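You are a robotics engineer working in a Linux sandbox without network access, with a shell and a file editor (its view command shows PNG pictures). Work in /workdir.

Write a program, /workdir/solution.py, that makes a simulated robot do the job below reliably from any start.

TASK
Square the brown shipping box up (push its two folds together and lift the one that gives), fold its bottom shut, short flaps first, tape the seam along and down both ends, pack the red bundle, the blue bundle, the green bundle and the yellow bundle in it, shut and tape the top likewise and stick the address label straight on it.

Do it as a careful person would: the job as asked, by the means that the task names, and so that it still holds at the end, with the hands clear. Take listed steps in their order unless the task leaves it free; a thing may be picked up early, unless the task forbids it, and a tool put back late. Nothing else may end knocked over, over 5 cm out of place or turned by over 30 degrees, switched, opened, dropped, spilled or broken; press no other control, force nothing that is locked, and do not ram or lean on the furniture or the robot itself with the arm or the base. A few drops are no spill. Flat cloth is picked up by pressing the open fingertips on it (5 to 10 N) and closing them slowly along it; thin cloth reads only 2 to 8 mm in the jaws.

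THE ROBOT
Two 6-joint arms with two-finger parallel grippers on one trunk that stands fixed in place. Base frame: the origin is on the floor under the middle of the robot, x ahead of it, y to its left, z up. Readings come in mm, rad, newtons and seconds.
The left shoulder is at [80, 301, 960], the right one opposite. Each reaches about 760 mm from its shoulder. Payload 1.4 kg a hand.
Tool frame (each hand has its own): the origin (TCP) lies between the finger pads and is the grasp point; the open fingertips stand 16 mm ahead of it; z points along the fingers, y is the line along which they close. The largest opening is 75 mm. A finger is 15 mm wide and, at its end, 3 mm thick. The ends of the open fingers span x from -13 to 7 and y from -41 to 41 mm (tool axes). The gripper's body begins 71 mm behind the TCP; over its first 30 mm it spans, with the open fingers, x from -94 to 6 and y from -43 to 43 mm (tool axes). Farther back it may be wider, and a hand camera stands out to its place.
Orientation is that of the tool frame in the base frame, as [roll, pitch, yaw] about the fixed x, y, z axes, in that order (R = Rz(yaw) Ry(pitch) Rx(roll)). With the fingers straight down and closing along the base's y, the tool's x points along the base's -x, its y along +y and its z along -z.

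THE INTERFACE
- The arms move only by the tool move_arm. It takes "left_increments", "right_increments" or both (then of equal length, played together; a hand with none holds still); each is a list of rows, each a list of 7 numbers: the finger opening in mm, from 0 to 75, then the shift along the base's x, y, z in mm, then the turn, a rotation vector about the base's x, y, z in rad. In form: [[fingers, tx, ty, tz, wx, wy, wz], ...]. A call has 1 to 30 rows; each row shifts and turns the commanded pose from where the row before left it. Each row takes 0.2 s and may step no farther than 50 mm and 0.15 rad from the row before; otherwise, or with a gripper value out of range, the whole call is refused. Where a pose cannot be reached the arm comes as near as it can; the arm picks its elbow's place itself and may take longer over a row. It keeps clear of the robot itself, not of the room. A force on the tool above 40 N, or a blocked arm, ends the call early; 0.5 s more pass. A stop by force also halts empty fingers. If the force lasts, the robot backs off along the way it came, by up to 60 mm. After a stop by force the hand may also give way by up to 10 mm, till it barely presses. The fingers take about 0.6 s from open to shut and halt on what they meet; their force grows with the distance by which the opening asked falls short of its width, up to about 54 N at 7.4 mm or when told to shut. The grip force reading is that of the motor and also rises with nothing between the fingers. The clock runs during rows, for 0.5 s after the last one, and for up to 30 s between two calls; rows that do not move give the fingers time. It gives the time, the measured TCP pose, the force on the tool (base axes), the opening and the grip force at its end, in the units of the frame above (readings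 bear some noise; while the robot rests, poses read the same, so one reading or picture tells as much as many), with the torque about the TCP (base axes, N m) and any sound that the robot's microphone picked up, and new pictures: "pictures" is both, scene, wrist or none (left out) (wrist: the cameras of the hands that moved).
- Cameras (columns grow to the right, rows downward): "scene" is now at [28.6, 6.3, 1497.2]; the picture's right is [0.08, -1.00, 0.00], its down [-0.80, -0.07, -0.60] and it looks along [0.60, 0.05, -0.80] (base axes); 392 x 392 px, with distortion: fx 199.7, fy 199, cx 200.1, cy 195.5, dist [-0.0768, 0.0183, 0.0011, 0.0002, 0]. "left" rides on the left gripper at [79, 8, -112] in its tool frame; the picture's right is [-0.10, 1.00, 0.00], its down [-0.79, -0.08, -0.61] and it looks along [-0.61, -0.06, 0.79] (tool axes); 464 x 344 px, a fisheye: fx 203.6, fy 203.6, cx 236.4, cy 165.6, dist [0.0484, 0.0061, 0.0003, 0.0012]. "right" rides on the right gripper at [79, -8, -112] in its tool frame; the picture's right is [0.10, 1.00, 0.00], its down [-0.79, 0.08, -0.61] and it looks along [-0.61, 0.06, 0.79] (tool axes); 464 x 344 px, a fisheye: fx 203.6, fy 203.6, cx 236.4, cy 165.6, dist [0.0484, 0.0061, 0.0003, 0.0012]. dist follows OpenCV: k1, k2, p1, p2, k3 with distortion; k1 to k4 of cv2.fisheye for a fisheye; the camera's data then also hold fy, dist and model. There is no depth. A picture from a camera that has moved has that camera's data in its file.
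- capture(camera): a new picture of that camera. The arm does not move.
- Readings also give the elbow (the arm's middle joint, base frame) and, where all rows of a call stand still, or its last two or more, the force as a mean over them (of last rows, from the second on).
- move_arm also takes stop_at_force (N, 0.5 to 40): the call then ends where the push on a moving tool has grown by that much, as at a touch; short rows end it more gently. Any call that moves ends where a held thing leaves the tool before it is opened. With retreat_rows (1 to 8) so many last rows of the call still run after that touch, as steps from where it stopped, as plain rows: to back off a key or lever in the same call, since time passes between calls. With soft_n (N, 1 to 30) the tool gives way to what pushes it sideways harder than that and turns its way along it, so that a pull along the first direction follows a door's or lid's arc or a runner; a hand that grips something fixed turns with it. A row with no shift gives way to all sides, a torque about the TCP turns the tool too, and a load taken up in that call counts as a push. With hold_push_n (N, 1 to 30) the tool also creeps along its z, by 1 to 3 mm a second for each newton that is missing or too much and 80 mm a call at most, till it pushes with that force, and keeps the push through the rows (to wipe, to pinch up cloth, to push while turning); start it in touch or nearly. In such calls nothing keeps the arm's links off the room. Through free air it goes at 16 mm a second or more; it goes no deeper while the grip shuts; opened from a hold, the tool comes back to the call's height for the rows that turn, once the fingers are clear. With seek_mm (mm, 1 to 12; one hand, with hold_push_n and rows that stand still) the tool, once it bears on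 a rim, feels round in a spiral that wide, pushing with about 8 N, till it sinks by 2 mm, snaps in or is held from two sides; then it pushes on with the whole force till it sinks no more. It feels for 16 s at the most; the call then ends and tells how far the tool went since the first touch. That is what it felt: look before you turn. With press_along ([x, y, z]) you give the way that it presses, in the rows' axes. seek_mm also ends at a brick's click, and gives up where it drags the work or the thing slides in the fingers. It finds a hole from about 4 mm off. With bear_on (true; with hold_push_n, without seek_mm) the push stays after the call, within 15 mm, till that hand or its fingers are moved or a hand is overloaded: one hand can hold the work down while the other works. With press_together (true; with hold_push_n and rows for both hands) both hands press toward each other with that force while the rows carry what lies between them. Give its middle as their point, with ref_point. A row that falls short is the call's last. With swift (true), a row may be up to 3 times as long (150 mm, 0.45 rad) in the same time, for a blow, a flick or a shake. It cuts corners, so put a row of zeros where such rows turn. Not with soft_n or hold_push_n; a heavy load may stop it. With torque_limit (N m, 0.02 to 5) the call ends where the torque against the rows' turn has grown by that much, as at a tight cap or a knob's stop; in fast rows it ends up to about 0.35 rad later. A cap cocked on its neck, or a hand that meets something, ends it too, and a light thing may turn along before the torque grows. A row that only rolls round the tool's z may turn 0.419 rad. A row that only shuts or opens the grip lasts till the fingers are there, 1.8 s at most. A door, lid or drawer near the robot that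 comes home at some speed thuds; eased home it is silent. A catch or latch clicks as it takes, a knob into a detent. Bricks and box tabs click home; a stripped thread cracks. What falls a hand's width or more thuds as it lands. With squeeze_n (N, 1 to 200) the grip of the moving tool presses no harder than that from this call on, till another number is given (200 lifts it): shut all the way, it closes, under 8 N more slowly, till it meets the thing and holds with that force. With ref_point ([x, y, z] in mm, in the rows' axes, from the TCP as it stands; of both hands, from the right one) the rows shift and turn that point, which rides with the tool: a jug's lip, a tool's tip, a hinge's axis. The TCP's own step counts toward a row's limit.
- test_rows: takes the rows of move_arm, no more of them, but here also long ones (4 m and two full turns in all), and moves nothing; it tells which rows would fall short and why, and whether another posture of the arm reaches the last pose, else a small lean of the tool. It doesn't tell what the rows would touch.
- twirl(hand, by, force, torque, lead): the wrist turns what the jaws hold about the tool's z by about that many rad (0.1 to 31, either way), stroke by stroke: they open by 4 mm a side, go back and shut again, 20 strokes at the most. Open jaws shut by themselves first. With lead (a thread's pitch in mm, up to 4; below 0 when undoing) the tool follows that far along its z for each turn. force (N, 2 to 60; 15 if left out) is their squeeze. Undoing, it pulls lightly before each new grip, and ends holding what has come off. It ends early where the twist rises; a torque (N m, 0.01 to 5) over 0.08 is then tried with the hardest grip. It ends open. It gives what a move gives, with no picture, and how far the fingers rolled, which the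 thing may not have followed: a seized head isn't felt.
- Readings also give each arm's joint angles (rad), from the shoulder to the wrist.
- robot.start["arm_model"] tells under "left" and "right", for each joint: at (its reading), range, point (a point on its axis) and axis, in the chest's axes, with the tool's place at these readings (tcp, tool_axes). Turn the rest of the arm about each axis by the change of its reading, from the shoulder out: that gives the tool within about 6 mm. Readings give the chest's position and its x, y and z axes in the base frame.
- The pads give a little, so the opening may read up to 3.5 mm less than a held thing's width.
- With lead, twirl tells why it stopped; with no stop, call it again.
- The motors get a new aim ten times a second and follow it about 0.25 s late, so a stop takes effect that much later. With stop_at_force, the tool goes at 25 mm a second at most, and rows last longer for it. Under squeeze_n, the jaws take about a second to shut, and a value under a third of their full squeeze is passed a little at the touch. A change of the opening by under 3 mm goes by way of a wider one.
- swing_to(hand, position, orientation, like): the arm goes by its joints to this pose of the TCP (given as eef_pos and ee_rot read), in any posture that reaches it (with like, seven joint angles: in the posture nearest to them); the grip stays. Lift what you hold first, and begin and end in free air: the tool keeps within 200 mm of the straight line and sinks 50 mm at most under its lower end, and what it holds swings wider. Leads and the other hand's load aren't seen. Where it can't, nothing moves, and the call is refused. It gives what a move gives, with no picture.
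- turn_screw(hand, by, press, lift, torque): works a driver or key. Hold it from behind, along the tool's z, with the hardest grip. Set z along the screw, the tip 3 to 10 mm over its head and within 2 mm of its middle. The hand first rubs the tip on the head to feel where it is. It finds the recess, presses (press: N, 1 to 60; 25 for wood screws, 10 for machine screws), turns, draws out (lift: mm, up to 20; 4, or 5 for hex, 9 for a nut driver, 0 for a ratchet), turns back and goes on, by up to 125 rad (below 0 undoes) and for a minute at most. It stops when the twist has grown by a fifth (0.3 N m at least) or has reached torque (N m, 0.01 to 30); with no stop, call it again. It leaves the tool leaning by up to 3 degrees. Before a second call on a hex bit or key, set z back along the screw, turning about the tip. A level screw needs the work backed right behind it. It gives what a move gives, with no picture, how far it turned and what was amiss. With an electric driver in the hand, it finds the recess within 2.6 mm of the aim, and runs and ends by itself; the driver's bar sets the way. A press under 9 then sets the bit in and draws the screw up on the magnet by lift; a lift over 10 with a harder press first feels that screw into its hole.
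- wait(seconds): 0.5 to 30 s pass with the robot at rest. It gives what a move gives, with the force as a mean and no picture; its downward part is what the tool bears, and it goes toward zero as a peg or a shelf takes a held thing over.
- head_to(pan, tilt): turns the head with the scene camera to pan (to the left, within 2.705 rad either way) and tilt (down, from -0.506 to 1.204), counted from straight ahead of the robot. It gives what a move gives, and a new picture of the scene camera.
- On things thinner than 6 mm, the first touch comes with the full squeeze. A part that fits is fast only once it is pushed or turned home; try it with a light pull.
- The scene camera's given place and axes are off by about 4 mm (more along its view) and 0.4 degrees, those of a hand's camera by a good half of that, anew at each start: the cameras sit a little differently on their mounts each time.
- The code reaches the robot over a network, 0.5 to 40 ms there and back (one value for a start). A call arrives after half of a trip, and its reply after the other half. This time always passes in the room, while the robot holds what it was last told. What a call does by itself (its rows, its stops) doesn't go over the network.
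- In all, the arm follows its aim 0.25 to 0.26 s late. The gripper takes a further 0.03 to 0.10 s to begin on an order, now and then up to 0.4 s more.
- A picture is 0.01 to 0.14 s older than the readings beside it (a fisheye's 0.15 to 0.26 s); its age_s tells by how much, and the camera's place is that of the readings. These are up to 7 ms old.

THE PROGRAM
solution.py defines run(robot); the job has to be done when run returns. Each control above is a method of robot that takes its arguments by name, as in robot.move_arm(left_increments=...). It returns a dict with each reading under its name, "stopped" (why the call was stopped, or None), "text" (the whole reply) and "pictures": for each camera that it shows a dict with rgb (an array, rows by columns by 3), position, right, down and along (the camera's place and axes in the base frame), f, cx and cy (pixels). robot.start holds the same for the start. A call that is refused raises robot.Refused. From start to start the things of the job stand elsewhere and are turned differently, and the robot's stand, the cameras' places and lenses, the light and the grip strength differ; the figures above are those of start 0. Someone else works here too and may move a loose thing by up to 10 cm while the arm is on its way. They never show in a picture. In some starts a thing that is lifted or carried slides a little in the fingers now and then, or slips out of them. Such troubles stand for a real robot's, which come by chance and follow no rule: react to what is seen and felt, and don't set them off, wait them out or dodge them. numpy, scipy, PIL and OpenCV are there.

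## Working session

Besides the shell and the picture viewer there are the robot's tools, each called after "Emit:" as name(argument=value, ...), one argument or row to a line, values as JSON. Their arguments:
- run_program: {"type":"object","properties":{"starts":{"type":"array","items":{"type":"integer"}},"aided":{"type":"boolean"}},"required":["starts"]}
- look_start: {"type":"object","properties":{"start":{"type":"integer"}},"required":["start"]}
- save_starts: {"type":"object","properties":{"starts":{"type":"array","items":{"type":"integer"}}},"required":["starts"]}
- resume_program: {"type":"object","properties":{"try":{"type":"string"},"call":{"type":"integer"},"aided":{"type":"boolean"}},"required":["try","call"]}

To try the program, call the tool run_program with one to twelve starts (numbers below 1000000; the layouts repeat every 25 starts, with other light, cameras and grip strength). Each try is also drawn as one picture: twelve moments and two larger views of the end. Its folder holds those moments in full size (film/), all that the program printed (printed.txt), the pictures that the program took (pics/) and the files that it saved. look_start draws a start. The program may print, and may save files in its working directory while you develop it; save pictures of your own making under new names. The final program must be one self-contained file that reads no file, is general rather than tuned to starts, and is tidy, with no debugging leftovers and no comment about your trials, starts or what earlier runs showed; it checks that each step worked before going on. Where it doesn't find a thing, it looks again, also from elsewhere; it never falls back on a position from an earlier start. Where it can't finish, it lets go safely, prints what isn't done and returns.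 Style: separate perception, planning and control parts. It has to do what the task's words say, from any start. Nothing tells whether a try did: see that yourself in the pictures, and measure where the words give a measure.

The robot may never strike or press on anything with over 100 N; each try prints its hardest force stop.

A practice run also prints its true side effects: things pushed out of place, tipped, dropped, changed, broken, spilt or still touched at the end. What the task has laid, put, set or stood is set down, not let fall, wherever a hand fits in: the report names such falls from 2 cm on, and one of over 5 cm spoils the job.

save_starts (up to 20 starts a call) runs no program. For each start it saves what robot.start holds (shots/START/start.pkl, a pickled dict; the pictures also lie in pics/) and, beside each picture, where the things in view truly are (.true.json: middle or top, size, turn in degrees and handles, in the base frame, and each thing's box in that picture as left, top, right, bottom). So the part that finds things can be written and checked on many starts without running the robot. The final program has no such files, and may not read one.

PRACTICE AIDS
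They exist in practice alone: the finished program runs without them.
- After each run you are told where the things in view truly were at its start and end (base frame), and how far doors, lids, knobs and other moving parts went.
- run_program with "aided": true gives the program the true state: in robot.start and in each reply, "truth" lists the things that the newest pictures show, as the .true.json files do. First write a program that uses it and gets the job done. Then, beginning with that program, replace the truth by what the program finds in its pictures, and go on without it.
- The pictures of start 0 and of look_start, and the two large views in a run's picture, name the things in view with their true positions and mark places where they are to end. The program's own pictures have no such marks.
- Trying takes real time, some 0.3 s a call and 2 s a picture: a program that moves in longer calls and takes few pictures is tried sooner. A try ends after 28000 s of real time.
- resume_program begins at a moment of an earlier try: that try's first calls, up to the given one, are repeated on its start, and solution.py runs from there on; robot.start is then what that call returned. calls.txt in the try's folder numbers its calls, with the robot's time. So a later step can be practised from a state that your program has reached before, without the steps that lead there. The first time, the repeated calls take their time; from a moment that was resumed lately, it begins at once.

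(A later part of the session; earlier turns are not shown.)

```bash
cd /workdir; cat src/e0_handling.py src/e2_top.py
```

```text
# ============================================================================
# Planning: moving things about on the table
# ============================================================================
class Touch:
    """A hand on a thing: its pose in the thing's frame, its opening, and its way off in the thing's axes."""

    def __init__(self, arm, local, width, away=None):
        self.arm, self.local, self.width = arm, local, width
        self.away = 45 * EZ - 30 * local[:3, 2] if away is None else vec(*away)

    def at(self, frame, off=0.0):
        return frame @ shifted(self.local, off * self.away)

    def way_in(self, frame):
        return [self.at(frame, off) for off in (1, 0.6, 0.3, 0)]


class Plan:
    """The hands on a thing, and the frames through which they take it."""

    def __init__(self, touches, way=(), result=None):
        self.touches, self.way, self.result = list(touches), list(way), result
        self.arms = [t.arm for t in self.touches]


def footprint(parts, margin=0.0):
    return np.vstack([type(p)(p.place, 2 * p.half + (0, 2 * margin, 0)).filling(30) for p in parts if p.half[2]])


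class TablePlanner:
    """Chooses grasps, and places for the flat box, the bundles and the tape gun."""
    FIXED = ("leaflet", "feeder")
    TAPING_GRASP = pose((40, 0, -6), ry(-10) @ rz(180) @ DOWN)      # the only way round that reaches the box's ends

    def __init__(self, left, right, scene):
        self.left, self.right, self.scene = left, right, scene

    @property
    def station(self):
        """Where the box is worked on."""
        return vec(np.clip(self.scene.places["table"][0, 3] + 135, 435, 485), 25, TABLE)

    @staticmethod
    def parked(arm):
        """Out of the scene camera's view."""
        return pose((200, 560 * arm.side, 1000), rz(50 * arm.side) @ DOWN)

    def vantage_points(self):
        """Tool poses from which both hand cameras see the flat box and the instruction card, in varied postures."""
        target = self.scene.box.foot[:3, 3] + (90, 0, 20)

        def looking(arm, x, y, z, roll):
            eye = vec(x, y * arm.side, z)
            return placed(eye, aim(target - eye, -EZ) @ rz(roll * arm.side) @ ry(18), (79, 0, -112))

        cameras = [(450, 400, 930, 0), (450, 280, 1000, 45), (250, 250, 1000, 90),
                   (250, 100, 1000, -90), (250, -50, 1000, 0), (250, 250, 1000, -90)]
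        return [{self.left: looking(self.left, *cameras[a]), self.right: looking(self.right, *cameras[b])}
                for a, b in ((2, 5), (1, 3), (0, 4), (4, 0), (3, 1), (5, 2))]

    def way_out(self, arm):
        """A short straight way to more room."""
        T, things = arm.goal, self.scene.blocks()
        ways = [60 * unit(up * EZ - back * T[:3, 2] + aside * arm.side * EY)
                for up, back, aside in ((1, 0, 0), (1, 1, 0), (0, 1, 0), (1, 0, 2), (1, 1, 1))]
        options = [(shifted(T, way), 0, [Sweep(arm, [shifted(T, way / 2), shifted(T, way)], arm.grip, things, None)])
                   for way in ways]
        return best_few(options, 1, -np.inf)[0][1]

    def sweeps(self, arm, poses, width, *without, held=()):
        """The poses against the things, and against the table, which the hand may come closer to."""
        return [Sweep(arm, poses, width, self.scene.only("table"), allow=1.0, gain=4.0),
                Sweep(arm, poses, width, self.scene.blocks("table", *without), held)]

    def room_at(self, points, places, blocks):
        """For each place of a thing, how far its points stay from the blocks, and its middle from the table's rim."""
        points = apply(np.array(places), points)
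        top = self.scene.only("table")[0]
        inside = -top.excess(apply(inv(top.place), points.mean(1)))[:, :2].max(1)
        return np.minimum(inside - 48, clearance(points, 0, blocks))

    def in_the_way(self, name, zone):
        return clearance(apply(self.scene.frame(name), footprint(PARTS[name])), 0, zone) < 0

    def grasps(self, name, pitches=(15, 30, 42, 50)):
        """The best ways to take a bundle or the gun where it lies: (merit, touch)."""
        def option(arm, local, width, cost):
            touch = Touch(arm, local, width)
            return touch, cost, self.sweeps(arm, touch.way_in(self.scene.frame(name)), width, name)

        if name == "gun":
            options = [option(self.right, pose((u, 0, -4), ry(-pitch) @ DOWN), width, 0.05 * (pitch - u - width))
                       for pitch, u, width in product(pitches, (30, 10), (55, 42))]
        else:
            options = [option(self.left, pose(R=rz(turn)) @ placed((u, 0, -8), ry(-pitch) @ DOWN, NAIL), width,
                              -0.1 * u - 0.5 * (width - 72))
                       for turn, pitch, u, width in product((0, 180), pitches, (0, -25, -45), (72, 60))]
        return best_few(options, 8)

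    def taping_grasp(self):
        return Touch(self.right, self.TAPING_GRASP, 55, (-8, 0, 58))

    def take_gun(self):
        touch = self.taping_grasp()
        sweeps = self.sweeps(self.right, touch.way_in(self.scene.frame("gun")), touch.width, "gun")
        return choose([(Plan([touch]), 0, sweeps)], "take the tape gun")

    def free_places(self, name, zone, for_use=False):
        """Places outside the zone, each with a cost that is low if the thing can be taken there for its use."""
        arm, height = (self.right, 29) if name == "gun" else (self.left, 17)
        radii, turns = ((range(230, 561, 25), (-112, -98, -85, -72, -35, 0, 35, 72, 85, 98, 112)) if name == "gun" else
                        (range(270, 511, 30), (-30, 0, 30, 150, 180, 210)))
        places = np.array([pose((*arm.chain.base[:2], TABLE + height), rz(way)) @ pose(EX * radius, rz(turn))
                           for radius in radii for way in np.arange(-70, 70, 1500 / radius) for turn in turns])
        things, points = self.scene.blocks(name, "table"), footprint(PARTS[name])
        places = places[self.room_at(points[::9], places, things + zone) > -20]
        room = np.minimum(self.room_at(points, places, things) - 8, self.room_at(points, places, zone))
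        if name == "gun":
            ways = places[:, None] @ np.array(self.taping_grasp().way_in(pose()))
            spare = MM_PER_RAD * arm.chain.slack(arm.solve(ways, rough=True)).min(1)
            spare = np.minimum(spare, arm_clearance(arm, arm.solve(ways[:, -1]), things, 55, ()))
        else:
            spare = clearance(apply(places, footprint(PARTS[name], 18)), 0, things)
        costs = 12 * ramp(spare, 22, 8) + 20 * (spare < 8) + 6 * ramp(room, 20, 6)
        return [(place, cost) for place, cost, free in zip(places, costs, room > 6) if free and not (for_use and cost > 20)]

    def setting_down(self, name, touch, place):
        return self.sweeps(touch.arm, touch.way_in(place), min(touch.width, 62), name)

    def move(self, name, places, grasps=None):
        """Take a thing to one of the places (with their costs)."""
        now = grasps[0][1].arm.goal if grasps else self.scene.frame(name)
        places = sorted(((place, cost + 0.01 * gap(now, place)[0]) for place, cost in places), key=lambda p: p[1])
        return choose(((Plan([touch], [place]), cost - merit, self.setting_down(name, touch, place))
                       for merit, touch in grasps or self.grasps(name) for place, cost in places[:250]),
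                      f"move the {NAMES[name]}")

    def rake(self, name, zone):
        """Press on a bundle that can't be grasped where it lies, and draw it nearer and into line with the arm."""
        arm, now = self.left, self.scene.frame(name)
        things, out = self.scene.blocks(name, "table"), bearing(now[:3, 3] - arm.chain.base)
        ends = [nudged(now, *(rz(out + way) @ EX * -far)[:2], turn)
                for way, far, turn in product(range(-90, 91, 15), (40, 80, 120, 170), (-50, -25, 0, 25, 50))]
        ways = [between(now, end, 5) for end in ends]
        rooms = [self.room_at(footprint(PARTS[name]), way, things) for way in ways]
        options = []
        for way, room in zip(ways, rooms):
            if room[1:].min() > min(room[0] - 1, 8):
                reach = way[-1][:3, 3] - arm.chain.base
                askew = abs(wrap(bearing(way[-1][:3, 0]) - bearing(reach), 180))
                beside = self.room_at(footprint(PARTS[name], 18), way[-1:], things + zone)[0]
                cost = 0.15 * max(0, math.hypot(*reach[:2]) + 2 * askew - 570) + 12 * ramp(beside, 15, -15)
                for pitch, u in product((30, 45, 55), (-35, 0, 35)):
                    touch = Touch(arm, placed((u, 0, 17), now[:3, :3].T @ rz(out) @ ry(-pitch) @ DOWN, NAIL), 24)
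                    poses = [touch.at(now, 1), *(touch.at(frame) for frame in way)]
                    options.append((Plan([touch], way[1:]), cost + abs(u) / 12 + 0.02 * gap(now, way[-1])[0],
                                    self.sweeps(arm, poses, touch.width, name)))
        return choose(options, f"draw the {NAMES[name]} nearer")


# ============================================================================
# Planning: flaps, tape, packing and the label
# ============================================================================
def folding(box, angle, k, turn, aside):
    """Shut fingers on the outside of flap k, in the frame of the box's foot."""
    pitch = np.interp(angle, (0, 90, 135, 150), (60, 42, 25, 19)) if k < 2 else np.interp(angle, (0, 90), (60, 50))
    axes = box.HINGES[k][:3, :3] @ rz(180 + turn) @ ry(-pitch) @ DOWN
    return placed(apply(box.flap(k, angle), (2, aside, 66)), axes, (np.interp(angle, (30, 50), (-13, 6)), 0, 16))


def pinching(box, angle, pitch):
    """The left hand's jaws on the near end of the left long flap."""
    return box.flap(2, angle) @ pose(R=rz(-90)) @ pose((-103, 0, 60), ry(-pitch) @ DOWN)


def rolling(box, along_seam, height, tilt):
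    """The tape gun, with its roller that far toward the robot from the lid's middle, and that high over it."""
    return placed(apply(box.lid, (-along_seam, 0, height)), ry(tilt) @ rx(90), ROLLER)


def label_grasp(turn, pitch=0.0):
    """The right hand's jaws over and under the label's near end, in the label's frame."""
    return placed((-36, -10 - 0.3 * turn, 0), ry(pitch) @ rz(turn) @ aim(EX, EY), KNUCKLE)


def laying(box, side, slope, height):
    """The label's frame, when its near end is that high over the lid and its far end dips to its place."""
    ahead = 102 - math.sqrt(102 ** 2 - min(height, 55) ** 2)
    return box.foot @ placed(apply(box.lid, (ahead - 45, side, height)), ry(slope), -45 * EX)


class Planner(BoxPlanner):
    SLOTS = ((42, 12, 0), (-30, -5, 0), (42, 12, 1), (-30, -5, 1))      # a bundle's y in the box, its tilt, its layer

    def flaps(self, jobs):
        """Hands fold flaps in: {arm: (flap, start angle, end angle)}. The result is each one's flap, turn and offset."""
        box = self.scene.box

        def options(arm, k, start, end):
            for turn in (0, 15, 28, 38):
                manner = (k, turn * arm.side, -28 * (k == 0))
                touch = Touch(arm, folding(box, start, *manner), SHUT, box.flap(k, start)[:3, 0] * 25)
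                poses = [box.foot @ folding(box, a, *manner) for a in np.linspace(start, end, 6)]
                yield (touch, manner), 0.2 * abs(turn - 15 * (k > 1)), self.sweeps(
                    arm, [touch.at(box.foot, 1), *poses], SHUT, "box")

        chosen = [choose(options(arm, *job), "fold the flaps") for arm, job in jobs.items()]
        return Plan([touch for touch, _ in chosen], result={touch.arm: manner for touch, manner in chosen})

    def pinch(self, foot, tuck):
        """The left hand pinches its long flap, folds it in by the angle tuck, and swings the box to a foot by it."""
        box, options = self.scene.box, []
        start, held, rest = box.upper[2], max(tuck, box.upper[2]), max(0.56 * tuck, box.upper[2])
        stages = [(box.foot, a) for a in np.linspace(start, held, 5)] + [(f, held) for f in between(box.foot, foot, 6)]
        for pitch in (66, 56, 74):
            local = pinching(box, start, pitch)
            touch = Touch(self.left, local, 34, -50 * local[:3, 2])
            way = [frame @ pinching(box, angle, pitch) for frame, angle in stages + [(foot, rest)]]
            options.append((Plan([touch], way, box.changed(foot=foot, upper=(*box.upper[:2], rest, box.upper[3]))),
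                            0.3 * abs(pitch - 66), self.sweeps(self.left, [touch.at(box.foot, 1), *way], 34, "box")))
        return choose(options, "turn the box by a flap")

    def tow(self, foot):
        """While the short flaps stand, the left hand pinches the near one from above, and swings the box by that."""
        box, options = self.scene.box, []
        for turn, pitch in product((90, -90), (0, 15, 30)):
            touch = Touch(self.left, box.flap(1, 0) @ pose(EZ * 64, rz(turn) @ ry(-pitch) @ DOWN), 46, (0, 0, 60))
            way = [touch.at(frame) for frame in [box.foot] * 5 + between(box.foot, foot, 6)]
            options.append((Plan([touch], way, box.changed(foot=foot)), 0.2 * pitch,
                            self.sweeps(self.left, [touch.at(box.foot, 1), *way, touch.at(foot, 1)], 46, "box")))
        return choose(options, "turn the box by a flap")

    def hold(self, beside=False):
        """The left hand holds both long flaps down at their near end, or just the box, beside the seam."""
        box, options = self.scene.box, []
        ways = product((0, -30), [68], (-70, -58, -45), (55, 62)) if beside else product([-78], [0], (-25, -15), (42, 50))
        for x, y, turn, pitch in ways:
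            local = box.lid @ placed((x, y, 0), rz(turn) @ ry(-pitch) @ DOWN, NAIL)
            touch = Touch(self.left, local, *((45, (0, 0, 30)) if beside else (OPEN, (0, 0, 70))))
            options.append((Plan([touch]), 0.1 * (turn + pitch - x),
                            self.sweeps(self.left, touch.way_in(box.foot), touch.width, "box")))
        return choose(options, "hold the box")

    def parting(self):
        """From the foot of the tape's near end, the gun draws away till the tape parts."""
        box, arm, options = self.scene.box, self.right, []
        for far, aside, tilt in product((175, 200, 225), (-135, -105), (55, 70, 85)):
            guns = [rolling(box, 160, -58, 42), shifted(rolling(box, far, -40, tilt), EY * aside)]
            way = between(*(box.foot @ gun @ arm.grasp for gun in guns), 4)
            if math.hypot(far - 124, aside) > 135:
                options.append((way, 0.05 * tilt, [Sweep(arm, way, arm.width, self.scene.blocks("table"), None, allow=8)]))
        return best_few(options, 1, -np.inf)[0][1]

    def lowering(self, grasp):
        """Options for taking the next bundle down into the box: tool poses in the frame of the box's foot.

        The bundles go to the far end, so that the near short flap can be creased down past them.
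        """
        y, tilt, layer = self.SLOTS[len(self.scene.packed)]
        foot, inside = self.scene.box.foot, self.scene.only("box", *self.scene.packed)
        for pitch, lean in product((0, -8), (0, 12, 22)):
            axes = rx(tilt) @ ry(-pitch) @ rz(0 if grasp[0, 0] < 0 else 180)
            height = 8 + 34 * layer - (PARTS["red"][0].corners() @ axes[2]).min()
            down = pose((34, y, height), axes) @ grasp
            top = pose(down[:3, 3] + (0, -0.4 * y, 200 - 34 * layer), ry(-lean) @ down[:3, :3])
            way = between(top, shifted(down, EZ * 15), 5) + [shifted(down, EX * (6 + 14 * layer))]
            poses = [foot @ T for T in way]
            yield way, 0.1 * lean - 0.4 * pitch, [
                Sweep(self.left, poses, 50, inside, allow=12),
                Sweep(self.left, poses[:-1], 45, inside, [PARTS["red"][0].at(inv(grasp))], allow=10)]

    def take_for_packing(self, name):
        return choose(((Plan([touch]), cost - merit, sweeps) for merit, touch in self.grasps(name, (18, 26))
                       for _, cost, sweeps in self.lowering(touch.local)), f"pack the {NAMES[name]}")

    def packing_place(self):
        return pose((max(425, self.scene.places["table"][0, 3] + 105), 90, TABLE), rz(-25))

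    def gun_returns(self, home):
        return [(nudged(home, x, y, 0), 0.3 * math.hypot(x, y)) for x, y in product((-18, 0, 18), (-22, 0, 22))
                if self.room_at(footprint(PARTS["gun"]), [nudged(home, x, y, 0)], self.scene.blocks("gun", "table")) > 6]

    def peeling(self, turn):
        feeder = self.scene.frame("feeder")
        for pitch in (15, 22, 28, 35, 42):
            local = label_grasp(turn, pitch)
            touch = Touch(self.right, local, 26, -30 * local[:3, 2])
            poses = touch.way_in(feeder)
            yield touch, 0.5 * (pitch - 15), [
                *self.sweeps(self.right, poses + [shifted(poses[-1], EZ * 80)], touch.width, "feeder"),
                Sweep(self.right, poses, touch.width, self.scene.only("feeder")[:1], allow=4, gain=5)]

    def sticking(self, box, turn):
        for side, slope in product((-44, 44), (19, 26, 33)):
            poses = [laying(box, side, slope, h) @ label_grasp(turn) for h in (90, 50, 15)]
            poses.append(shifted(poses[-1], -50 * unit(poses[-1][:3, 2] * (1, 1, 0))))
            yield (side, slope), 0.5 * (slope - 19), [
                *self.sweeps(self.right, poses, 8, "box"),
                Sweep(self.right, poses[2:], 8, [part.at(box.foot) for part in box.parts], gain=4)]

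    def label_plans(self, box):
        """Ways to take the label and lay it on this box: (merit, plan). The result is the grasp, side and slope."""
        return [(min(a, b) - 0.2 * abs(turn - 35), Plan([touch], result=(label_grasp(turn), *manner)))
                for turn in (20, 30, 38, 45, 52, 60) for b, manner in best_few(self.sticking(box, turn), 1)
                for a, touch in best_few(self.peeling(turn), 1)]

    def take_label(self):
        for _, plan in sorted(self.label_plans(self.scene.box), key=lambda p: -p[0]):
            return plan
        raise NoRoom("there is no room or reach to take the label and lay it on the box")

    def label_feet(self):
        """Where the box could stand for labelling."""
        return [(foot, cost) for foot, cost in self.feet(0, aside=70) + self.feet(-20, aside=70)
                if self.label_plans(self.scene.box.changed(foot=foot))]

    def smoothing(self, x, y):
        """The left hand's fingertips on the lid."""
        return Touch(self.left, self.scene.box.lid @ placed((x, y, 0), rz(-65) @ ry(-40) @ DOWN, NAIL), 24, (0, 0, 30))
```

```bash
cd /workdir; cat src/f_control.py src/g0_handling.py
```

```text
# ============================================================================
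# Control
# ============================================================================
class Arm:
    """One arm: its calibrated kinematics, its readings and what it was last told."""
    FLEX = np.radians([0, 0.055, 0.02, 0.45, 0, 0])      # unsensed bending, rad per N m
    PLAY = np.radians([0, 0, 0, 0, 0.3, 0.45])           # play that a load takes up
    LAG = vec(5, 7, 10, 10, 11, 10) / 1000               # how far friction lets a joint trail,
    LOAD_LAG = vec(1.5, 1.5, 1.5, 6, 6, 6) / 1000        # and by how much more for each N m
    DROOP = vec(0, 2, 5, 0, 0, 0) / 1000
    STIFFNESS = vec(80, 80, 80, 10, 10, 10)              # N m per rad

    def __init__(self, name, model, reply):
        self.name = name
        self.side = 1 if name == "left" else -1
        self.chain = Chain(model, np.array(reply["chest position"]))
        self.offsets, self.shift, self.mount = np.zeros(6), np.zeros(3), np.eye(4)
        self.carry(None)
        self.push_point = TIP
        self.trim = np.zeros(6)
        self.read(reply)
        self.grip = min(self.width, OPEN)
        self.rebase()

    def read(self, reply):
        n = self.name
        self.q = np.array(reply[n + "_joint angles"])[Chain.USED]
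        self.reported = pose(reply[n + "_eef_pos"], Rotation.from_euler("xyz", reply[n + "_ee_rot"]).as_matrix())
        self.force = np.array(reply.get(n + "_mean force", reply[n + "_ft_force"]))
        self.width = reply[n + "_grip_width"]

    def carry(self, thing, grasp=None, load=None):
        """Note what the hand holds: its name, the tool's pose in its frame, and its middle and weight."""
        self.thing, self.grasp = thing, grasp
        self.held = [part.at(inv(grasp)) for part in PARTS[thing]] if thing else []
        self.load = load and (apply(inv(grasp), load[0]), load[1])

    @property
    def idle(self):
        return not (self.thing or self.push.any())

    @property
    def burdened(self):
        return bool(self.load) and self.load[1] > 2

    def rebase(self):
        """Take the arm's aim to be where it now stands."""
        self.aimed, self.trend = self.q.copy(), np.zeros(6)
        self.push = self.pushing = EASE     # force to exert, in base axes, and how far it has been built up
        self.told = self.chain.forward(self.q)[0]

    def torques(self, q, own=True):
        T, points, axes = self.chain.forward(q)
        weights = [((T @ (*self.load[0], 1))[..., :3], self.load[1], 6)] if self.load else []
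        if own:
            weights += [((T @ (-40, 0, -110, 1))[..., :3], 8.8, 6), (points[..., 4, :], 3.9, 4),
                        (points[..., 3, :], 5.9, 3), (points[..., 2, :], 12.8, 2)]
        torque = np.zeros(np.shape(q))
        for place, newtons, joints in weights:
            lever = (place[..., None, :] - points) / 1000
            torque += newtons * (lever[..., 0] * axes[..., 1] - lever[..., 1] * axes[..., 0]) * (np.arange(6) < joints)
        return torque

    def sag(self, q):
        torque = self.torques(q)
        return self.FLEX * torque + self.PLAY * np.tanh(torque / 0.1)

    def yielding(self, q, arrived):
        """How far beyond q the motors have to aim in order to get there, or to stay once friction helps."""
        T, points, axes = self.chain.forward(q)
        pushing = np.cross(axes, apply(T, self.push_point) - points) @ self.pushing / 1000
        bearing_up = pushing - self.torques(q, own=False)
        trend = -0.6 * np.tanh(bearing_up / 0.2) if arrived else self.trend
        friction = (self.LAG + self.LOAD_LAG * np.abs(pushing - self.torques(q))) * trend
        return self.trim - self.DROOP + friction + bearing_up / self.STIFFNESS

    def pose_at(self, q):
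        return pose(self.shift) @ self.chain.forward(q + self.offsets + self.sag(q))[0]

    @property
    def pose(self):
        return self.pose_at(self.q)

    @property
    def goal(self):
        return self.pose_at(self.aimed)

    def solve(self, T, rough=False):
        """Joint readings that put the true tool at T; out of range if there are none."""
        q = self.chain.inverse(pose(-self.shift) @ T) - self.offsets
        return q if rough else q - self.sag(q)

    def nearest(self, T):
        return np.clip(self.solve(T), self.chain.lo + 0.03, self.chain.hi - 0.03)

    def outline(self, track, width=None, held=None):
        """Middles and radii of balls that outline the arm, the hand and what it holds, for each posture."""
        T, points, axes = self.chain.forward(track + self.offsets + self.sag(track))
        local = np.vstack([hand_outline(round(self.width if width is None else width)),
                           *(p.filling() for p in (self.held if held is None else held))])
        middles = np.concatenate([limb_outline(points, axes, self.chain.sense), apply(T, local)], -2)
        return middles + self.shift, np.r_[LIMB_RADII, np.zeros(len(local))]

    def row(self, q, push=None, arrived=False):
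        """The next row of a move, so that the joints come to rest at q."""
        if push is not None:
            self.push = push
        self.trend = np.clip(self.trend + (q - self.aimed) / 0.006, -1, 1)
        self.trim = self.trim * math.exp(-np.abs(q - self.aimed).max() / 0.5)
        self.aimed = q
        change = self.push - self.pushing
        self.pushing = self.pushing + change * min(1, 3.0 / max(np.linalg.norm(change), 0.1))
        ahead = np.clip(q + self.yielding(q, arrived), self.chain.lo, self.chain.hi)
        T, before = self.chain.forward(ahead)[0], self.told
        far, turn = gap(before, T)
        self.told = T = blend(before, T, min(1, 49 / max(far, 1), 0.147 / max(turn, 0.01)))
        return [float(v) for v in (self.grip, *(T[:3, 3] - before[:3, 3]), *rotvec(T[:3, :3] @ before[:3, :3].T))]


class Rig:
    """Both arms and the cameras, in true (calibrated) coordinates."""

    def __init__(self, robot, scene):
        self.robot, self.scene = robot, scene
        self.arms = {h: Arm(h, robot.start["arm_model"][h], robot.start) for h in HANDS}
        self.left, self.right = self.arms["left"], self.arms["right"]
        self.head_mount = np.eye(4)
        self.reply, self.heard, self.adrift = robot.start, "", set()

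    def note(self, reply):
        self.heard += str(reply.get("heard") or "")
        if "left_eef_pos" in reply:
            self.reply = reply
            for arm in self.arms.values():
                arm.read(reply)
        return reply

    def adopt(self, calibration):
        self.head_mount = calibration.error(calibration.result("scene"))
        for name, arm in self.arms.items():
            arm.offsets, arm.shift, mount = np.split(calibration.result(name), (6, 9))
            arm.mount = calibration.error(mount)

    def turn_head(self, pan):
        self.note(self.robot.head_to(pan=pan, tilt=0.99))
        self.wait(0.5)

    def view(self, camera, show_held=False):
        view = View(self.note(self.robot.capture(camera=camera))["pictures"][camera], camera)
        if camera == "scene":
            view.pose = view.nominal @ self.head_mount
        else:
            arm = self.arms[camera]
            view.q, view.nominal = arm.q + arm.sag(arm.q), inv(arm.reported) @ view.pose
            view.pose = arm.pose @ view.nominal @ arm.mount
        for arm in self.arms.values():
            view.hide(*arm.outline(arm.q, held=() if show_held else None))
        return view

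    def play(self, tracks, rest=0, **options):
        """Run tracks ({arm: [(joints, push), ...]}) together."""
        count = max(len(t) for t in tracks.values()) + rest
        for first in range(0, count, 28):
            part = {a: [t[min(i, len(t) - 1)] for i in range(first, min(first + 28, count))] for a, t in tracks.items()}
            stopped, aims = self.send(part, **options)
            if stopped and "blocked;" in stopped and any(a.burdened for a in self.arms.values()):
                stopped, _ = self.send({arm: [end] * 6 for arm, end in aims.items()})   # its sag may pass for a block
            if stopped:
                raise Trouble(f"the robot stopped a move ({stopped})")

    def send(self, tracks, **options):
        """One call. Tells why it was stopped, if it was, and where the arms were to end."""
        rows = {arm: [arm.row(*stop) for stop in track] for arm, track in tracks.items()}
        if any(arm.burdened for arm in tracks):
            for arm in tracks:
                rows[arm] += [arm.row(arm.aimed), arm.row(arm.aimed, arrived=arm.burdened)]
        aims = {arm: (arm.aimed, arm.push) for arm in self.arms.values()}
        reply = self.note(self.robot.move_arm(**{a.name + "_increments": r for a, r in rows.items()}, **options))
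        stopped = reply["stopped"] or ("out of reach" if "hand out of reach" in reply["text"] else None)
        if stopped:
            self.adrift = set(self.arms.values())
            for arm in self.adrift:
                arm.rebase()
        return stopped, aims

    def anchor(self):
        """Rows count from the robot's commanded pose, which a stop leaves uncertain: set it outright."""
        for arm in sorted(self.adrift, key=lambda a: a.side):
            with suppress(self.robot.Refused):
                turn = Rotation.from_matrix(arm.told[:3, :3]).as_euler("xyz")
                reply = self.robot.swing_to(hand=arm.name, position=arm.told[:3, 3].tolist(), orientation=turn.tolist(),
                                            like=list(self.reply[arm.name + "_joint angles"]))
                if not self.note(reply)["stopped"]:
                    self.adrift.remove(arm)

    def move(self, paths, step=30.0, **options):
        """Straight lines through {arm: stop or stops}, by step mm a row. A stop is a pose or (pose, push)."""
        stops = {a: [(a.goal, a.push)] for a in paths}
        for arm, path in paths.items():
            for stop in path if isinstance(path, list) else [path]:
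                stops[arm].append(stop if isinstance(stop, tuple) else (stop, stops[arm][-1][1]))
        tracks = {a: [] for a in paths}
        for k in range(1, max(len(p) for p in stops.values())):
            legs = {a: (*p[min(k - 1, len(p) - 1)], *p[min(k, len(p) - 1)]) for a, p in stops.items()}
            far, turn, harder = np.max([(*gap(A, B), np.linalg.norm(b - a)) for A, a, B, b in legs.values()], axis=0)
            count = max(1, math.ceil(max(far / step, turn / min(0.12, step / 200), harder / 3)))
            for arm, (A, push_a, B, push_b) in legs.items():
                for s in np.arange(1, count + 1) / count:
                    q = arm.solve(blend(A, B, s))
                    if arm.chain.slack(q) < -0.1:
                        raise Trouble(f"the {arm.name} arm can't reach {B[:3, 3].round()}")
                    tracks[arm].append((np.clip(q, arm.chain.lo, arm.chain.hi), (1 - s) * push_a + s * push_b))
        self.play(tracks, **options)

    def travel(self, goals, without=()):
        """Go to tool poses ({arm: pose}) by a way that touches nothing."""
        self.anchor()
        ends = {arm: arm.solve(T) for arm, T in goals.items() if np.greater(gap(arm.goal, T), (1, 0.01)).any()}
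        for arm, q in ends.items():
            if arm.chain.slack(q) < -0.05:
                raise NoRoom(f"the {arm.name} arm can't reach {goals[arm][:3, 3].round()}")
        for stage in routes((self.left, self.right), ends, self.scene.blocks(*without)):
            self.play({arm: list(zip(track[1:])) for arm, track in stage.items()}, rest=1)

    def jaws(self, widths, rows=3, **options):
        for arm, width in widths.items():
            arm.grip = float(width)
        self.play({a: [(a.aimed,)] * rows for a in widths}, **options)

    def press(self, pushes, rest=1):
        """Change the pushes ({arm: force}) on the spot."""
        self.move({arm: (arm.goal, push) for arm, push in pushes.items()}, rest=rest)

    def wait(self, seconds):
        self.note(self.robot.wait(seconds=seconds))

    def settle(self, *arms, within=2.0, rounds=2):
        """In free air: take out what the arms still lie off their goals."""
        for _ in range(rounds):
            off = [a for a in arms if max(np.multiply(gap(a.pose, a.goal), (1, 120))) > within]
            if not off:
                return
            for arm in off:
                arm.trim = arm.trim + 0.8 * (arm.aimed - arm.q)
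            self.play({a: [(a.aimed,)] for a in off})


# ============================================================================
# Control: looking, grasping and recovering
# ============================================================================
class Handler:
    """What all steps of the job share."""
    GRIPPED = {"gun": (22, (110, 10, 0), 4.0), **{c: (44, (0, 0, 0), 0.8) for c in BUNDLES}}   # width, middle, weight

    def __init__(self, robot):
        self.scene = Scene()
        self.rig, self.eyes = Rig(robot, self.scene), Eyes(self.scene)
        self.arms = self.left, self.right = self.rig.left, self.rig.right
        self.plan = Planner(self.left, self.right, self.scene)

    def attempt(self, step, *args, tries=4):
        """Do a step; if it goes wrong, let go and begin it anew from what is seen."""
        for remaining in reversed(range(tries)):
            try:
                return step(*args)
            except Trouble as trouble:
                if not remaining or isinstance(trouble, Spoilt):
                    raise
                print(f"Trying again: {trouble}.")
                self.let_go()

    def let_go(self):
        """Stop pushing, back off, and set down whatever is still held."""
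        rig = self.rig
        for arm in self.arms:
            if arm.thing and abs(arm.width - self.GRIPPED[arm.thing][0]) > 10:
                arm.carry(None)
            arm.grip = arm.grip if arm.thing else max(arm.grip, min(arm.width + 14, OPEN))
        with suppress(Trouble):
            rig.press({arm: EASE for arm in self.arms}, rest=3)
        with suppress(Trouble):
            rig.move({arm: self.plan.way_out(arm) for arm in self.arms}, step=15)
        for arm in self.arms:
            if arm.thing:
                with suppress(Trouble):
                    self.set_aside(arm)
        with suppress(Trouble):
            self.park(*(arm for arm in self.arms if not arm.thing))

    def park(self, *arms):
        self.rig.travel({arm: self.plan.parked(arm) for arm in arms})

    def views(self, *arms, show_held=False):
        return [self.rig.view(camera, show_held) for camera in ("scene", *(arm.name for arm in arms))]

    def locate(self, name, *arms):
        """Find a thing with the scene camera and these arms' cameras; if need be, look again from elsewhere."""
        if name == "box":       # the hands' cameras are too close to it to be of much use
            sighting = self.eyes.find(name, self.views())
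            if sighting and sighting.shown > 0.4:
                return True
        if self.eyes.find(name, self.views(*arms)):
            return True
        self.park(*(arm for arm in self.arms if arm.idle))
        for pan in (0.0, 0.4, -0.4):
            self.rig.turn_head(pan)
            found = self.eyes.find(name, self.views())
            if found:
                break
        self.rig.turn_head(0.0)
        if not found:
            raise Trouble(f"the {NAMES[name]} isn't to be seen")
        return False

    def approach(self, name, planning, *args):
        """Bring the hands close to a thing, and look again from there: it may have been moved meanwhile."""
        self.locate(name)
        for _ in range(4):
            plan, before = planning(*args), self.scene.frame(name)
            self.hover(plan, before)
            if self.locate(name, *plan.arms) and np.less(gap(before, self.scene.frame(name)), (18, 0.12)).all():
                plan = planning(*args) if name == "box" else plan
                if any(gap(t.arm.goal, t.at(self.scene.frame(name), 1))[1] > 0.3 for t in plan.touches):
                    self.hover(plan, self.scene.frame(name))
                self.reach(plan, self.scene.frame(name), 1)
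                self.rig.settle(*plan.arms)
                return plan
        raise Trouble(f"the {NAMES[name]} doesn't stay where it was seen")

    def hover(self, plan, frame):
        goals = {arm: self.plan.parked(arm) for arm in self.arms if arm.idle}
        for touch in plan.touches:
            goals[touch.arm], touch.arm.grip = touch.at(frame, 1), touch.width
        self.rig.travel(goals)

    def reach(self, plan, frame, off=0.0, step=15, **options):
        for touch in plan.touches:
            touch.arm.grip = touch.width
        self.rig.move({t.arm: t.at(frame, off) for t in plan.touches}, step, **options)

    def follow(self, plan, step=15):
        self.rig.move({t.arm: [t.at(frame) for frame in plan.way] for t in plan.touches}, step, rest=2)

    def pick(self, name, planning, *args):
        plan = self.approach(name, planning, *args)
        (touch,), (arm,), frame = plan.touches, plan.arms, self.scene.frame(name)
        self.reach(plan, frame, rest=1)
        self.rig.settle(arm, within=3)
        self.rig.jaws({arm: SHUT}, rows=5)
        width, middle, weight = self.GRIPPED[name]
        if abs(arm.width - width) > 6:
            raise Trouble(f"the jaws shut to {arm.width:.0f} mm on the {NAMES[name]}")
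        del self.scene.places[name]
        arm.carry(name, touch.local, (middle, weight))
        self.rig.move({arm: [shifted(touch.at(frame), EZ * 20), touch.at(frame, 1)]}, 15)
        return plan

    def check_grasp(self, arm):
        grasp = self.eyes.grasp(arm, self.views(arm, show_held=True))
        far, turn = gap(grasp, arm.grasp)
        arm.carry(arm.thing, grasp, self.GRIPPED[arm.thing][1:])
        if far > 30 or turn > 0.25:
            raise Trouble(f"the {NAMES[arm.thing]} has slid in the jaws")

    def put(self, arm, place):
        name = arm.thing
        touch = Touch(arm, arm.grasp, arm.width + 16)
        self.rig.travel({arm: touch.at(place, 1)})
        self.rig.settle(arm)
        self.rig.move({arm: [shifted(touch.at(place), EZ * 20), shifted(touch.at(place), -EZ)]}, 12, rest=1)
        self.release(arm, touch.width)
        self.scene.put(name, place)
        self.rig.move({arm: touch.at(place, 1)}, 20)

    def release(self, arm, width):
        arm.carry(None)
        self.rig.press({arm: EASE})
        self.rig.jaws({arm: width})

    def set_aside(self, arm):
        grasp = [(0, Touch(arm, arm.grasp, arm.width + 16))]
        places = self.plan.free_places(arm.thing, self.plan.work_zone())
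        places += [(place, cost + 40) for place, cost in self.plan.free_places(arm.thing, [])]
        self.put(arm, self.plan.move(arm.thing, places, grasp).way[0])

    def shift(self, name, zone, for_use=False):
        """Take a bundle or the gun out of the zone, or at least nearer."""
        self.locate(name)
        if name == "gun" or self.plan.grasps(name):
            plan = self.pick(name, lambda: self.plan.move(name, self.plan.free_places(name, zone, for_use)))
            self.put(plan.arms[0], plan.way[0])
        else:
            self.drag(name, self.approach(name, self.plan.rake, name, zone), 5)

    def clear(self, zone, names):
        """Make room: move these things out of the zone."""
        for _ in range(12):
            self.park(*self.arms)
            view = self.views()
            blocking = [n for n in names if self.eyes.find(n, view) and self.plan.in_the_way(n, zone)]
            if not blocking:
                return
            for name in blocking:
                with suppress(NoRoom):
                    self.shift(name, zone)
                    break
            else:
                return

    def drag(self, name, plan, newtons):
        """Press on a thing and slide it over the table."""
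        frame = self.scene.frame(name)
        self.reach(plan, frame, step=12)
        for arm in plan.arms:
            arm.push_point = NAIL
        self.rig.press({arm: -EZ * newtons for arm in plan.arms}, rest=2)
        ahead = {t.arm: (t.at(plan.way[-1]) - t.at(frame))[:3, 3] for t in plan.touches}
        self.rig.press({arm: newtons * (0.3 * way / max(np.linalg.norm(way), 20) - EZ) for arm, way in ahead.items()}, rest=0)
        self.follow(plan, 12)
        self.rig.press({arm: -EZ * newtons for arm in plan.arms})
        self.rig.press({arm: EASE for arm in plan.arms})
        self.scene.put(name, plan.way[-1])
        self.rig.move({t.arm: [shifted(t.arm.goal, EZ * 15), t.at(plan.way[-1], 1)] for t in plan.touches}, 15)
```

```bash
cd /workdir; cat src/e1_box.py src/c3_eyes.py; cat exp/j.py; cat fk.sh
```

```text
# ============================================================================
# Planning: squaring and turning the box
# ============================================================================
FOLD_STOP = placed((-20, 207, -1), rx(-40) @ DOWN, TIP)     # the shut left hand at the flat box's left fold
FOLD_FINGER = vec(0, -OPEN / 2, 16)                         # the right hand's fingertip behind the right fold


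def fold_lift(shear, up=0.0):
    """The open right hand astride the right fold, in the flat box's frame, when the box is raised to that shear."""
    c, s = math.cos(rad(shear)), math.sin(rad(shear))
    point = (np.interp(shear, (30, 90), (-20, -8)), -35 - 170 * c - 4 * s,
             up + 170 * s - np.interp(shear, (14, 40), (5, 13)))
    return placed(point, ry(-np.interp(shear, (30, 90), (0, 30))) @ rx(13) @ DOWN, FOLD_FINGER)


class BoxPlanner(TablePlanner):
    """Adds what is done to the box as a whole."""

    def squaring(self):
        return Plan([Touch(self.left, shifted(FOLD_STOP, EY * 10), SHUT, (0, 5, 60)),
                     Touch(self.right, shifted(fold_lift(Carton.FLAT), EY * -10), OPEN, (0, 0, 70))])

    def squaring_place(self):
        """Where the flat box is best squared up."""
        now, fixed = self.scene.box.foot, self.scene.only(*self.FIXED)
        nearest = max(440, self.scene.places["table"][0, 3] + 100)
        options = []
        for x, y, yaw in product((0, 20, 40), range(-80, 101, 20), (0, 8)):
            foot = pose((nearest + x, y, TABLE), rz(yaw))
            room = clearance(apply(np.array(between(now, foot, 6)), footprint(FLAT_BOX.parts)), 0, fixed)
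            if room[1:].min() > min(room[0] - 1, 10):
                options.append((foot, 0.02 * gap(now, foot)[0] + 0.03 * (x + abs(y + 20)) + 0.3 * yaw, [
                    Sweep(self.left, [foot @ FOLD_STOP], SHUT, fixed),
                    Sweep(self.right, [foot @ fold_lift(a) for a in (2, 30, 60, 90, 115, 138)], OPEN, fixed)]))
        return choose(options, "square the box up")

    def work_zone(self):
        """The part of the table that the box and the hands need once it is square."""
        return [Drum(self.station, (350, 350, 200)), Block(self.station + (20, 0, 0), (180, 480, 200))]

    def squaring_zone(self, foot):
        flat = [Block(frame, (290, 425, 200)) for frame in between(self.scene.box.foot, foot, 5)[1:]]
        hands = [Block(foot @ pose((-15, 265, 0)), (220, 120, 200)), Block(foot @ pose((0, -235, 0)), (180, 60, 200))]
        return flat + hands + self.turning_zone(foot @ FLAT_BOX.raised(90).foot)

    @staticmethod
    def turning_zone(foot):
        return [Block(foot @ pose((-20, 0, 0)), (115, 630, 200))]

    def slide(self, foot):
        """Both hands press on the flat box and draw it to a place."""
        now = self.scene.box.foot
        way = between(now, foot, 5)

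        def options(arm):
            for x, y, pitch, turn in product((0, -35), (110, 150), (20, 35, 48), (0, -25 * arm.side)):
                point = (x, y * arm.side, 11 - 3 * arm.side * y / 205)
                touch = Touch(arm, placed(point, rz(turn) @ ry(-pitch) @ DOWN, NAIL), 40)
                poses = [touch.at(now, 1), *(touch.at(frame) for frame in way), touch.at(foot, 1)]
                yield touch, 0.05 * (pitch + abs(x)), self.sweeps(arm, poses, touch.width, "box")

        return Plan([choose(options(arm), "slide the flat box") for arm in (self.left, self.right)], way[1:])

    def feet(self, yaw, aside=0.0):
        """Places at and about the station, with their costs."""
        return [(pose(self.station + (x, y + aside, 0), rz(yaw)), 0.2 * math.hypot(x, y))
                for x, y in ((0, 0), (-20, 0), (20, 0), (0, -30), (0, 30))]

    def turn(self, angle, feet):
        """Both hands squeeze the box between them, tip it away from the robot by the angle, and set it on a foot.

        They take it near the side that goes up, so that it hangs right even if it pivots on the fingertips.
        """
        box, options = self.scene.box, []
        depth, half, _ = np.abs(box.stance) @ (box.LENGTH, box.WIDTH, box.HEIGHT - box.CARD) / 2
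        middle = apply(box.middle, EZ * 13.5 * ((box.lower == box.SHUT) * 2.3 - (box.upper == box.SHUT)))
        if angle:
            middle -= (min(60, depth - 15), 0, 4)
        shares = np.linspace(0, 1, 7)
        for (foot, cost), pivot in product(feet, (0, 10, 20) if angle else [0]):
            boxes = [box.changed(foot=blend(box.foot, foot, s), stance=ry(angle * s) @ box.stance) for s in shares]
            resting = [b.foot @ b.middle @ inv(box.middle) @ placed(middle, ry(-pivot * s), middle)
                       for b, s in zip(boxes, shares)]
            way = [box.foot, *(shifted(frame, EZ * 14 * (angle > 0)) for frame in resting), resting[-1]]
            best = [best_few(self.squeezes(arm, middle + EY * half * arm.side, way, angle), 1)
                    for arm in (self.left, self.right)]
            room = clearance(apply(np.array(way[2:]), footprint(box.parts)), 0, self.scene.blocks("box", "table")).min()
            if all(best) and room > 3:
                (a, left), (b, right) = best[0][0], best[1][0]
                options.append((min(a, b, room) - cost - pivot / 2, Plan([left, right], way[1:], boxes[-1].settled())))
        if not options:
            raise NoRoom("there is no room or reach to turn the box")
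        return max(options, key=lambda o: o[0])[1]

    def squeezes(self, arm, point, way, angle):
        manners = [(pitch, -EX, NAIL, abs(pitch - 23)) for pitch in (10, 15, 19, 23, 27, 33, 42, 55)]
        if not angle:
            manners += [(pitch, EX, KNUCKLE, 0) for pitch in (30, 45, 60, 75, 90)]
        for slant, (pitch, camera, edge, cost) in product((20, 28, 36, 44), manners):
            fingers = (math.sin(rad(slant)), -arm.side * math.cos(rad(slant)), 0)
            axes = ry(pitch) @ rx(3 * arm.side * (angle > 0)) @ aim(fingers, camera)
            touch = Touch(arm, placed(point, axes, edge), 20 if angle else 66, (0, 30 * arm.side, 0))
            poses = [touch.at(way[0], 1), *(touch.at(frame) for frame in way), touch.at(way[-1], 1)]
            yield touch, 0.1 * (abs(slant - 33) + (cost if angle else 90 - pitch)), [
                *self.sweeps(arm, poses, touch.width, "box"),
                Sweep(arm, poses[1:2], touch.width, self.scene.only("box"), allow=ROOMY)]


# ============================================================================
# Perception: keeping the scene up to date
# ============================================================================
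class Eyes:
    """Finds the things in views and notes them in the scene."""
    # where on the table a thing is sought: height of its frame, middle and half size of the region, turns
    REGIONS = {"box": ((260, 0, 0), (400, 520), range(-45, 46, 5)),
               "gun": ((300, -300, 29), (380, 420), range(0, 360, 10)),
               "feeder": ((280, -380, 75), (340, 340), range(-60, 61, 10)),
               **{colour: ((300, 230, 17), (340, 460), range(0, 360, 15)) for colour in BUNDLES}}
    SURE = {"box": 0.7, "gun": 0.45, "feeder": 0.6, **{colour: 0.38 for colour in BUNDLES}}

    def __init__(self, scene):
        self.scene = scene

    def survey(self, view):
        """Find the furniture, in a view that the arms keep out of."""
        self.scene.places.update(table=find_table(view), leaflet=find_leaflet(view))

    def find(self, name, views):
        """Fit a thing where it is thought to be, else search for it. Gives the sighting, if there is one."""
        scene = self.scene
        parts, others = scene.parts(name), scene.blocks(name, "table")
        middle, half, turns = self.REGIONS[name]
        around, expected = scene.places["table"] @ pose(middle), None
        if scene.knows(name):
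            expected = Sighting(views, lambda: parts, scene.frame(name), others)
            if name == "box":
                around, half = scene.frame(name), (380, 380)
        sightings = [expected] if expected else []
        if not (expected and expected.worth > self.SURE[name] + 0.12 and (expected.shown > 0.85 or name == "box")):
            guesses = [place for view in views for place in likely_places(view, parts, around, half, turns, others)]
            sightings += [Sighting(views, lambda: parts, guess, others) for guess in guesses]
        best = max(sightings, key=lambda s: s.worth * (0.5 + 0.5 * s.shown) + 0.05 * (s is expected))
        if best.worth < self.SURE[name] or (best is not expected and best.shown < 0.5):
            return None
        scene.put(name, best.place)
        return best

    def stance(self, views, guesses):
        """Which of some guessed boxes is there."""
        others = self.scene.blocks("box", "table")
        sightings = [Sighting(views, lambda: box.parts, box.foot, others) for box in guesses]
        best = int(np.argmax([s.worth for s in sightings]))
        self.scene.box = guesses[best].changed(foot=sightings[best].place)
        return best

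    @staticmethod
    def grasp(arm, views):
        """The tool's pose in the frame of what it holds, which may have slid between the pads."""
        pads = pose(R=rx(90))
        parts = [part.at(inv(pads)) for part in arm.held]
        sighting = Sighting(views, lambda: parts, arm.pose @ pads)
        return arm.grasp @ pads @ inv(sighting.place) @ arm.pose if sighting.worth > 0.4 else arm.grasp

    def packed(self, name, views, place):
        """Whether a bundle shows in the box, near the place."""
        sighting = Sighting(views, lambda: PARTS[name], place)
        local = inv(self.scene.box.foot) @ sighting.place
        if sighting.worth > 0.25 and (np.abs(local[:2, 3]) < (100, 70)).all():
            self.scene.packed[name] = local
        return name in self.scene.packed

    def tape(self, view):
        """Where tape shows over the seam: at points from the lid's far end to some way down the near wall."""
        box = self.scene.box
        seam = np.vstack([lattice(np.arange(110, -111, -10), [0], [0]), lattice([-box.LENGTH / 2], [0], (-14, -24, -34))])
        points = apply(box.foot @ box.lid, seam[:, None] + np.outer((-6, 6, -65, -50, 50, 65), EY))
        strength = np.abs(chroma(view.sample(points, view.balanced)))
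        return strength[:, :2].min(1) > 1.25 * np.median(strength[:, 2:], axis=1)

    @staticmethod
    def label(views, guess):
        """The label's frame, if it shows near the guess."""
        sighting = Sighting(views, lambda: [LABEL], guess)
        return sighting.place if sighting.worth > 0.5 else None

    def shear(self, views, guesses):
        """Fit the box with the angle between its walls left open, from the best of some guessed boxes."""
        def fit(box):
            return Sighting(views, lambda a: box.changed(shear=a).parts, box.foot, others, [box.shear], [4])

        others = self.scene.blocks("box", "table")
        best = max(map(fit, guesses), key=lambda s: s.worth)
        self.scene.box = guesses[0].changed(foot=best.place, shear=best.unknowns[0])
        return self.scene.box.shear


_sh=Eyes.shear
def _s(e,*a):
    r=_sh(e,*a); print(f'[{PROXY.n}] shear {r:.0f}',angles()); return r
Eyes.shear=_s
def main(P):
    jobrun(P,FIRST,LAST,after=lambda job,k:k>1 and snap(str(k)))
_tp=Eyes.tape
def _t(e,*a):
    r=_tp(e,*a); print(f'[{PROXY.n}] tape',''.join('.#'[int(x)] for x in r)); return r
Eyes.tape=_t
# compact fake: only failures and unusual warnings
cd /workdir; python3 fake.py "$@" 2>&1 | sed "s/ [pd]:[a-z]*//g; s/'fold[0-9]*.fold:apart': -[1-4],\? \?//; s/'[a-z_0-9.]*:.slack': -1,\? \?//g" | grep -v "ok \({}\)\? t=" | tail -${T:-30}
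```

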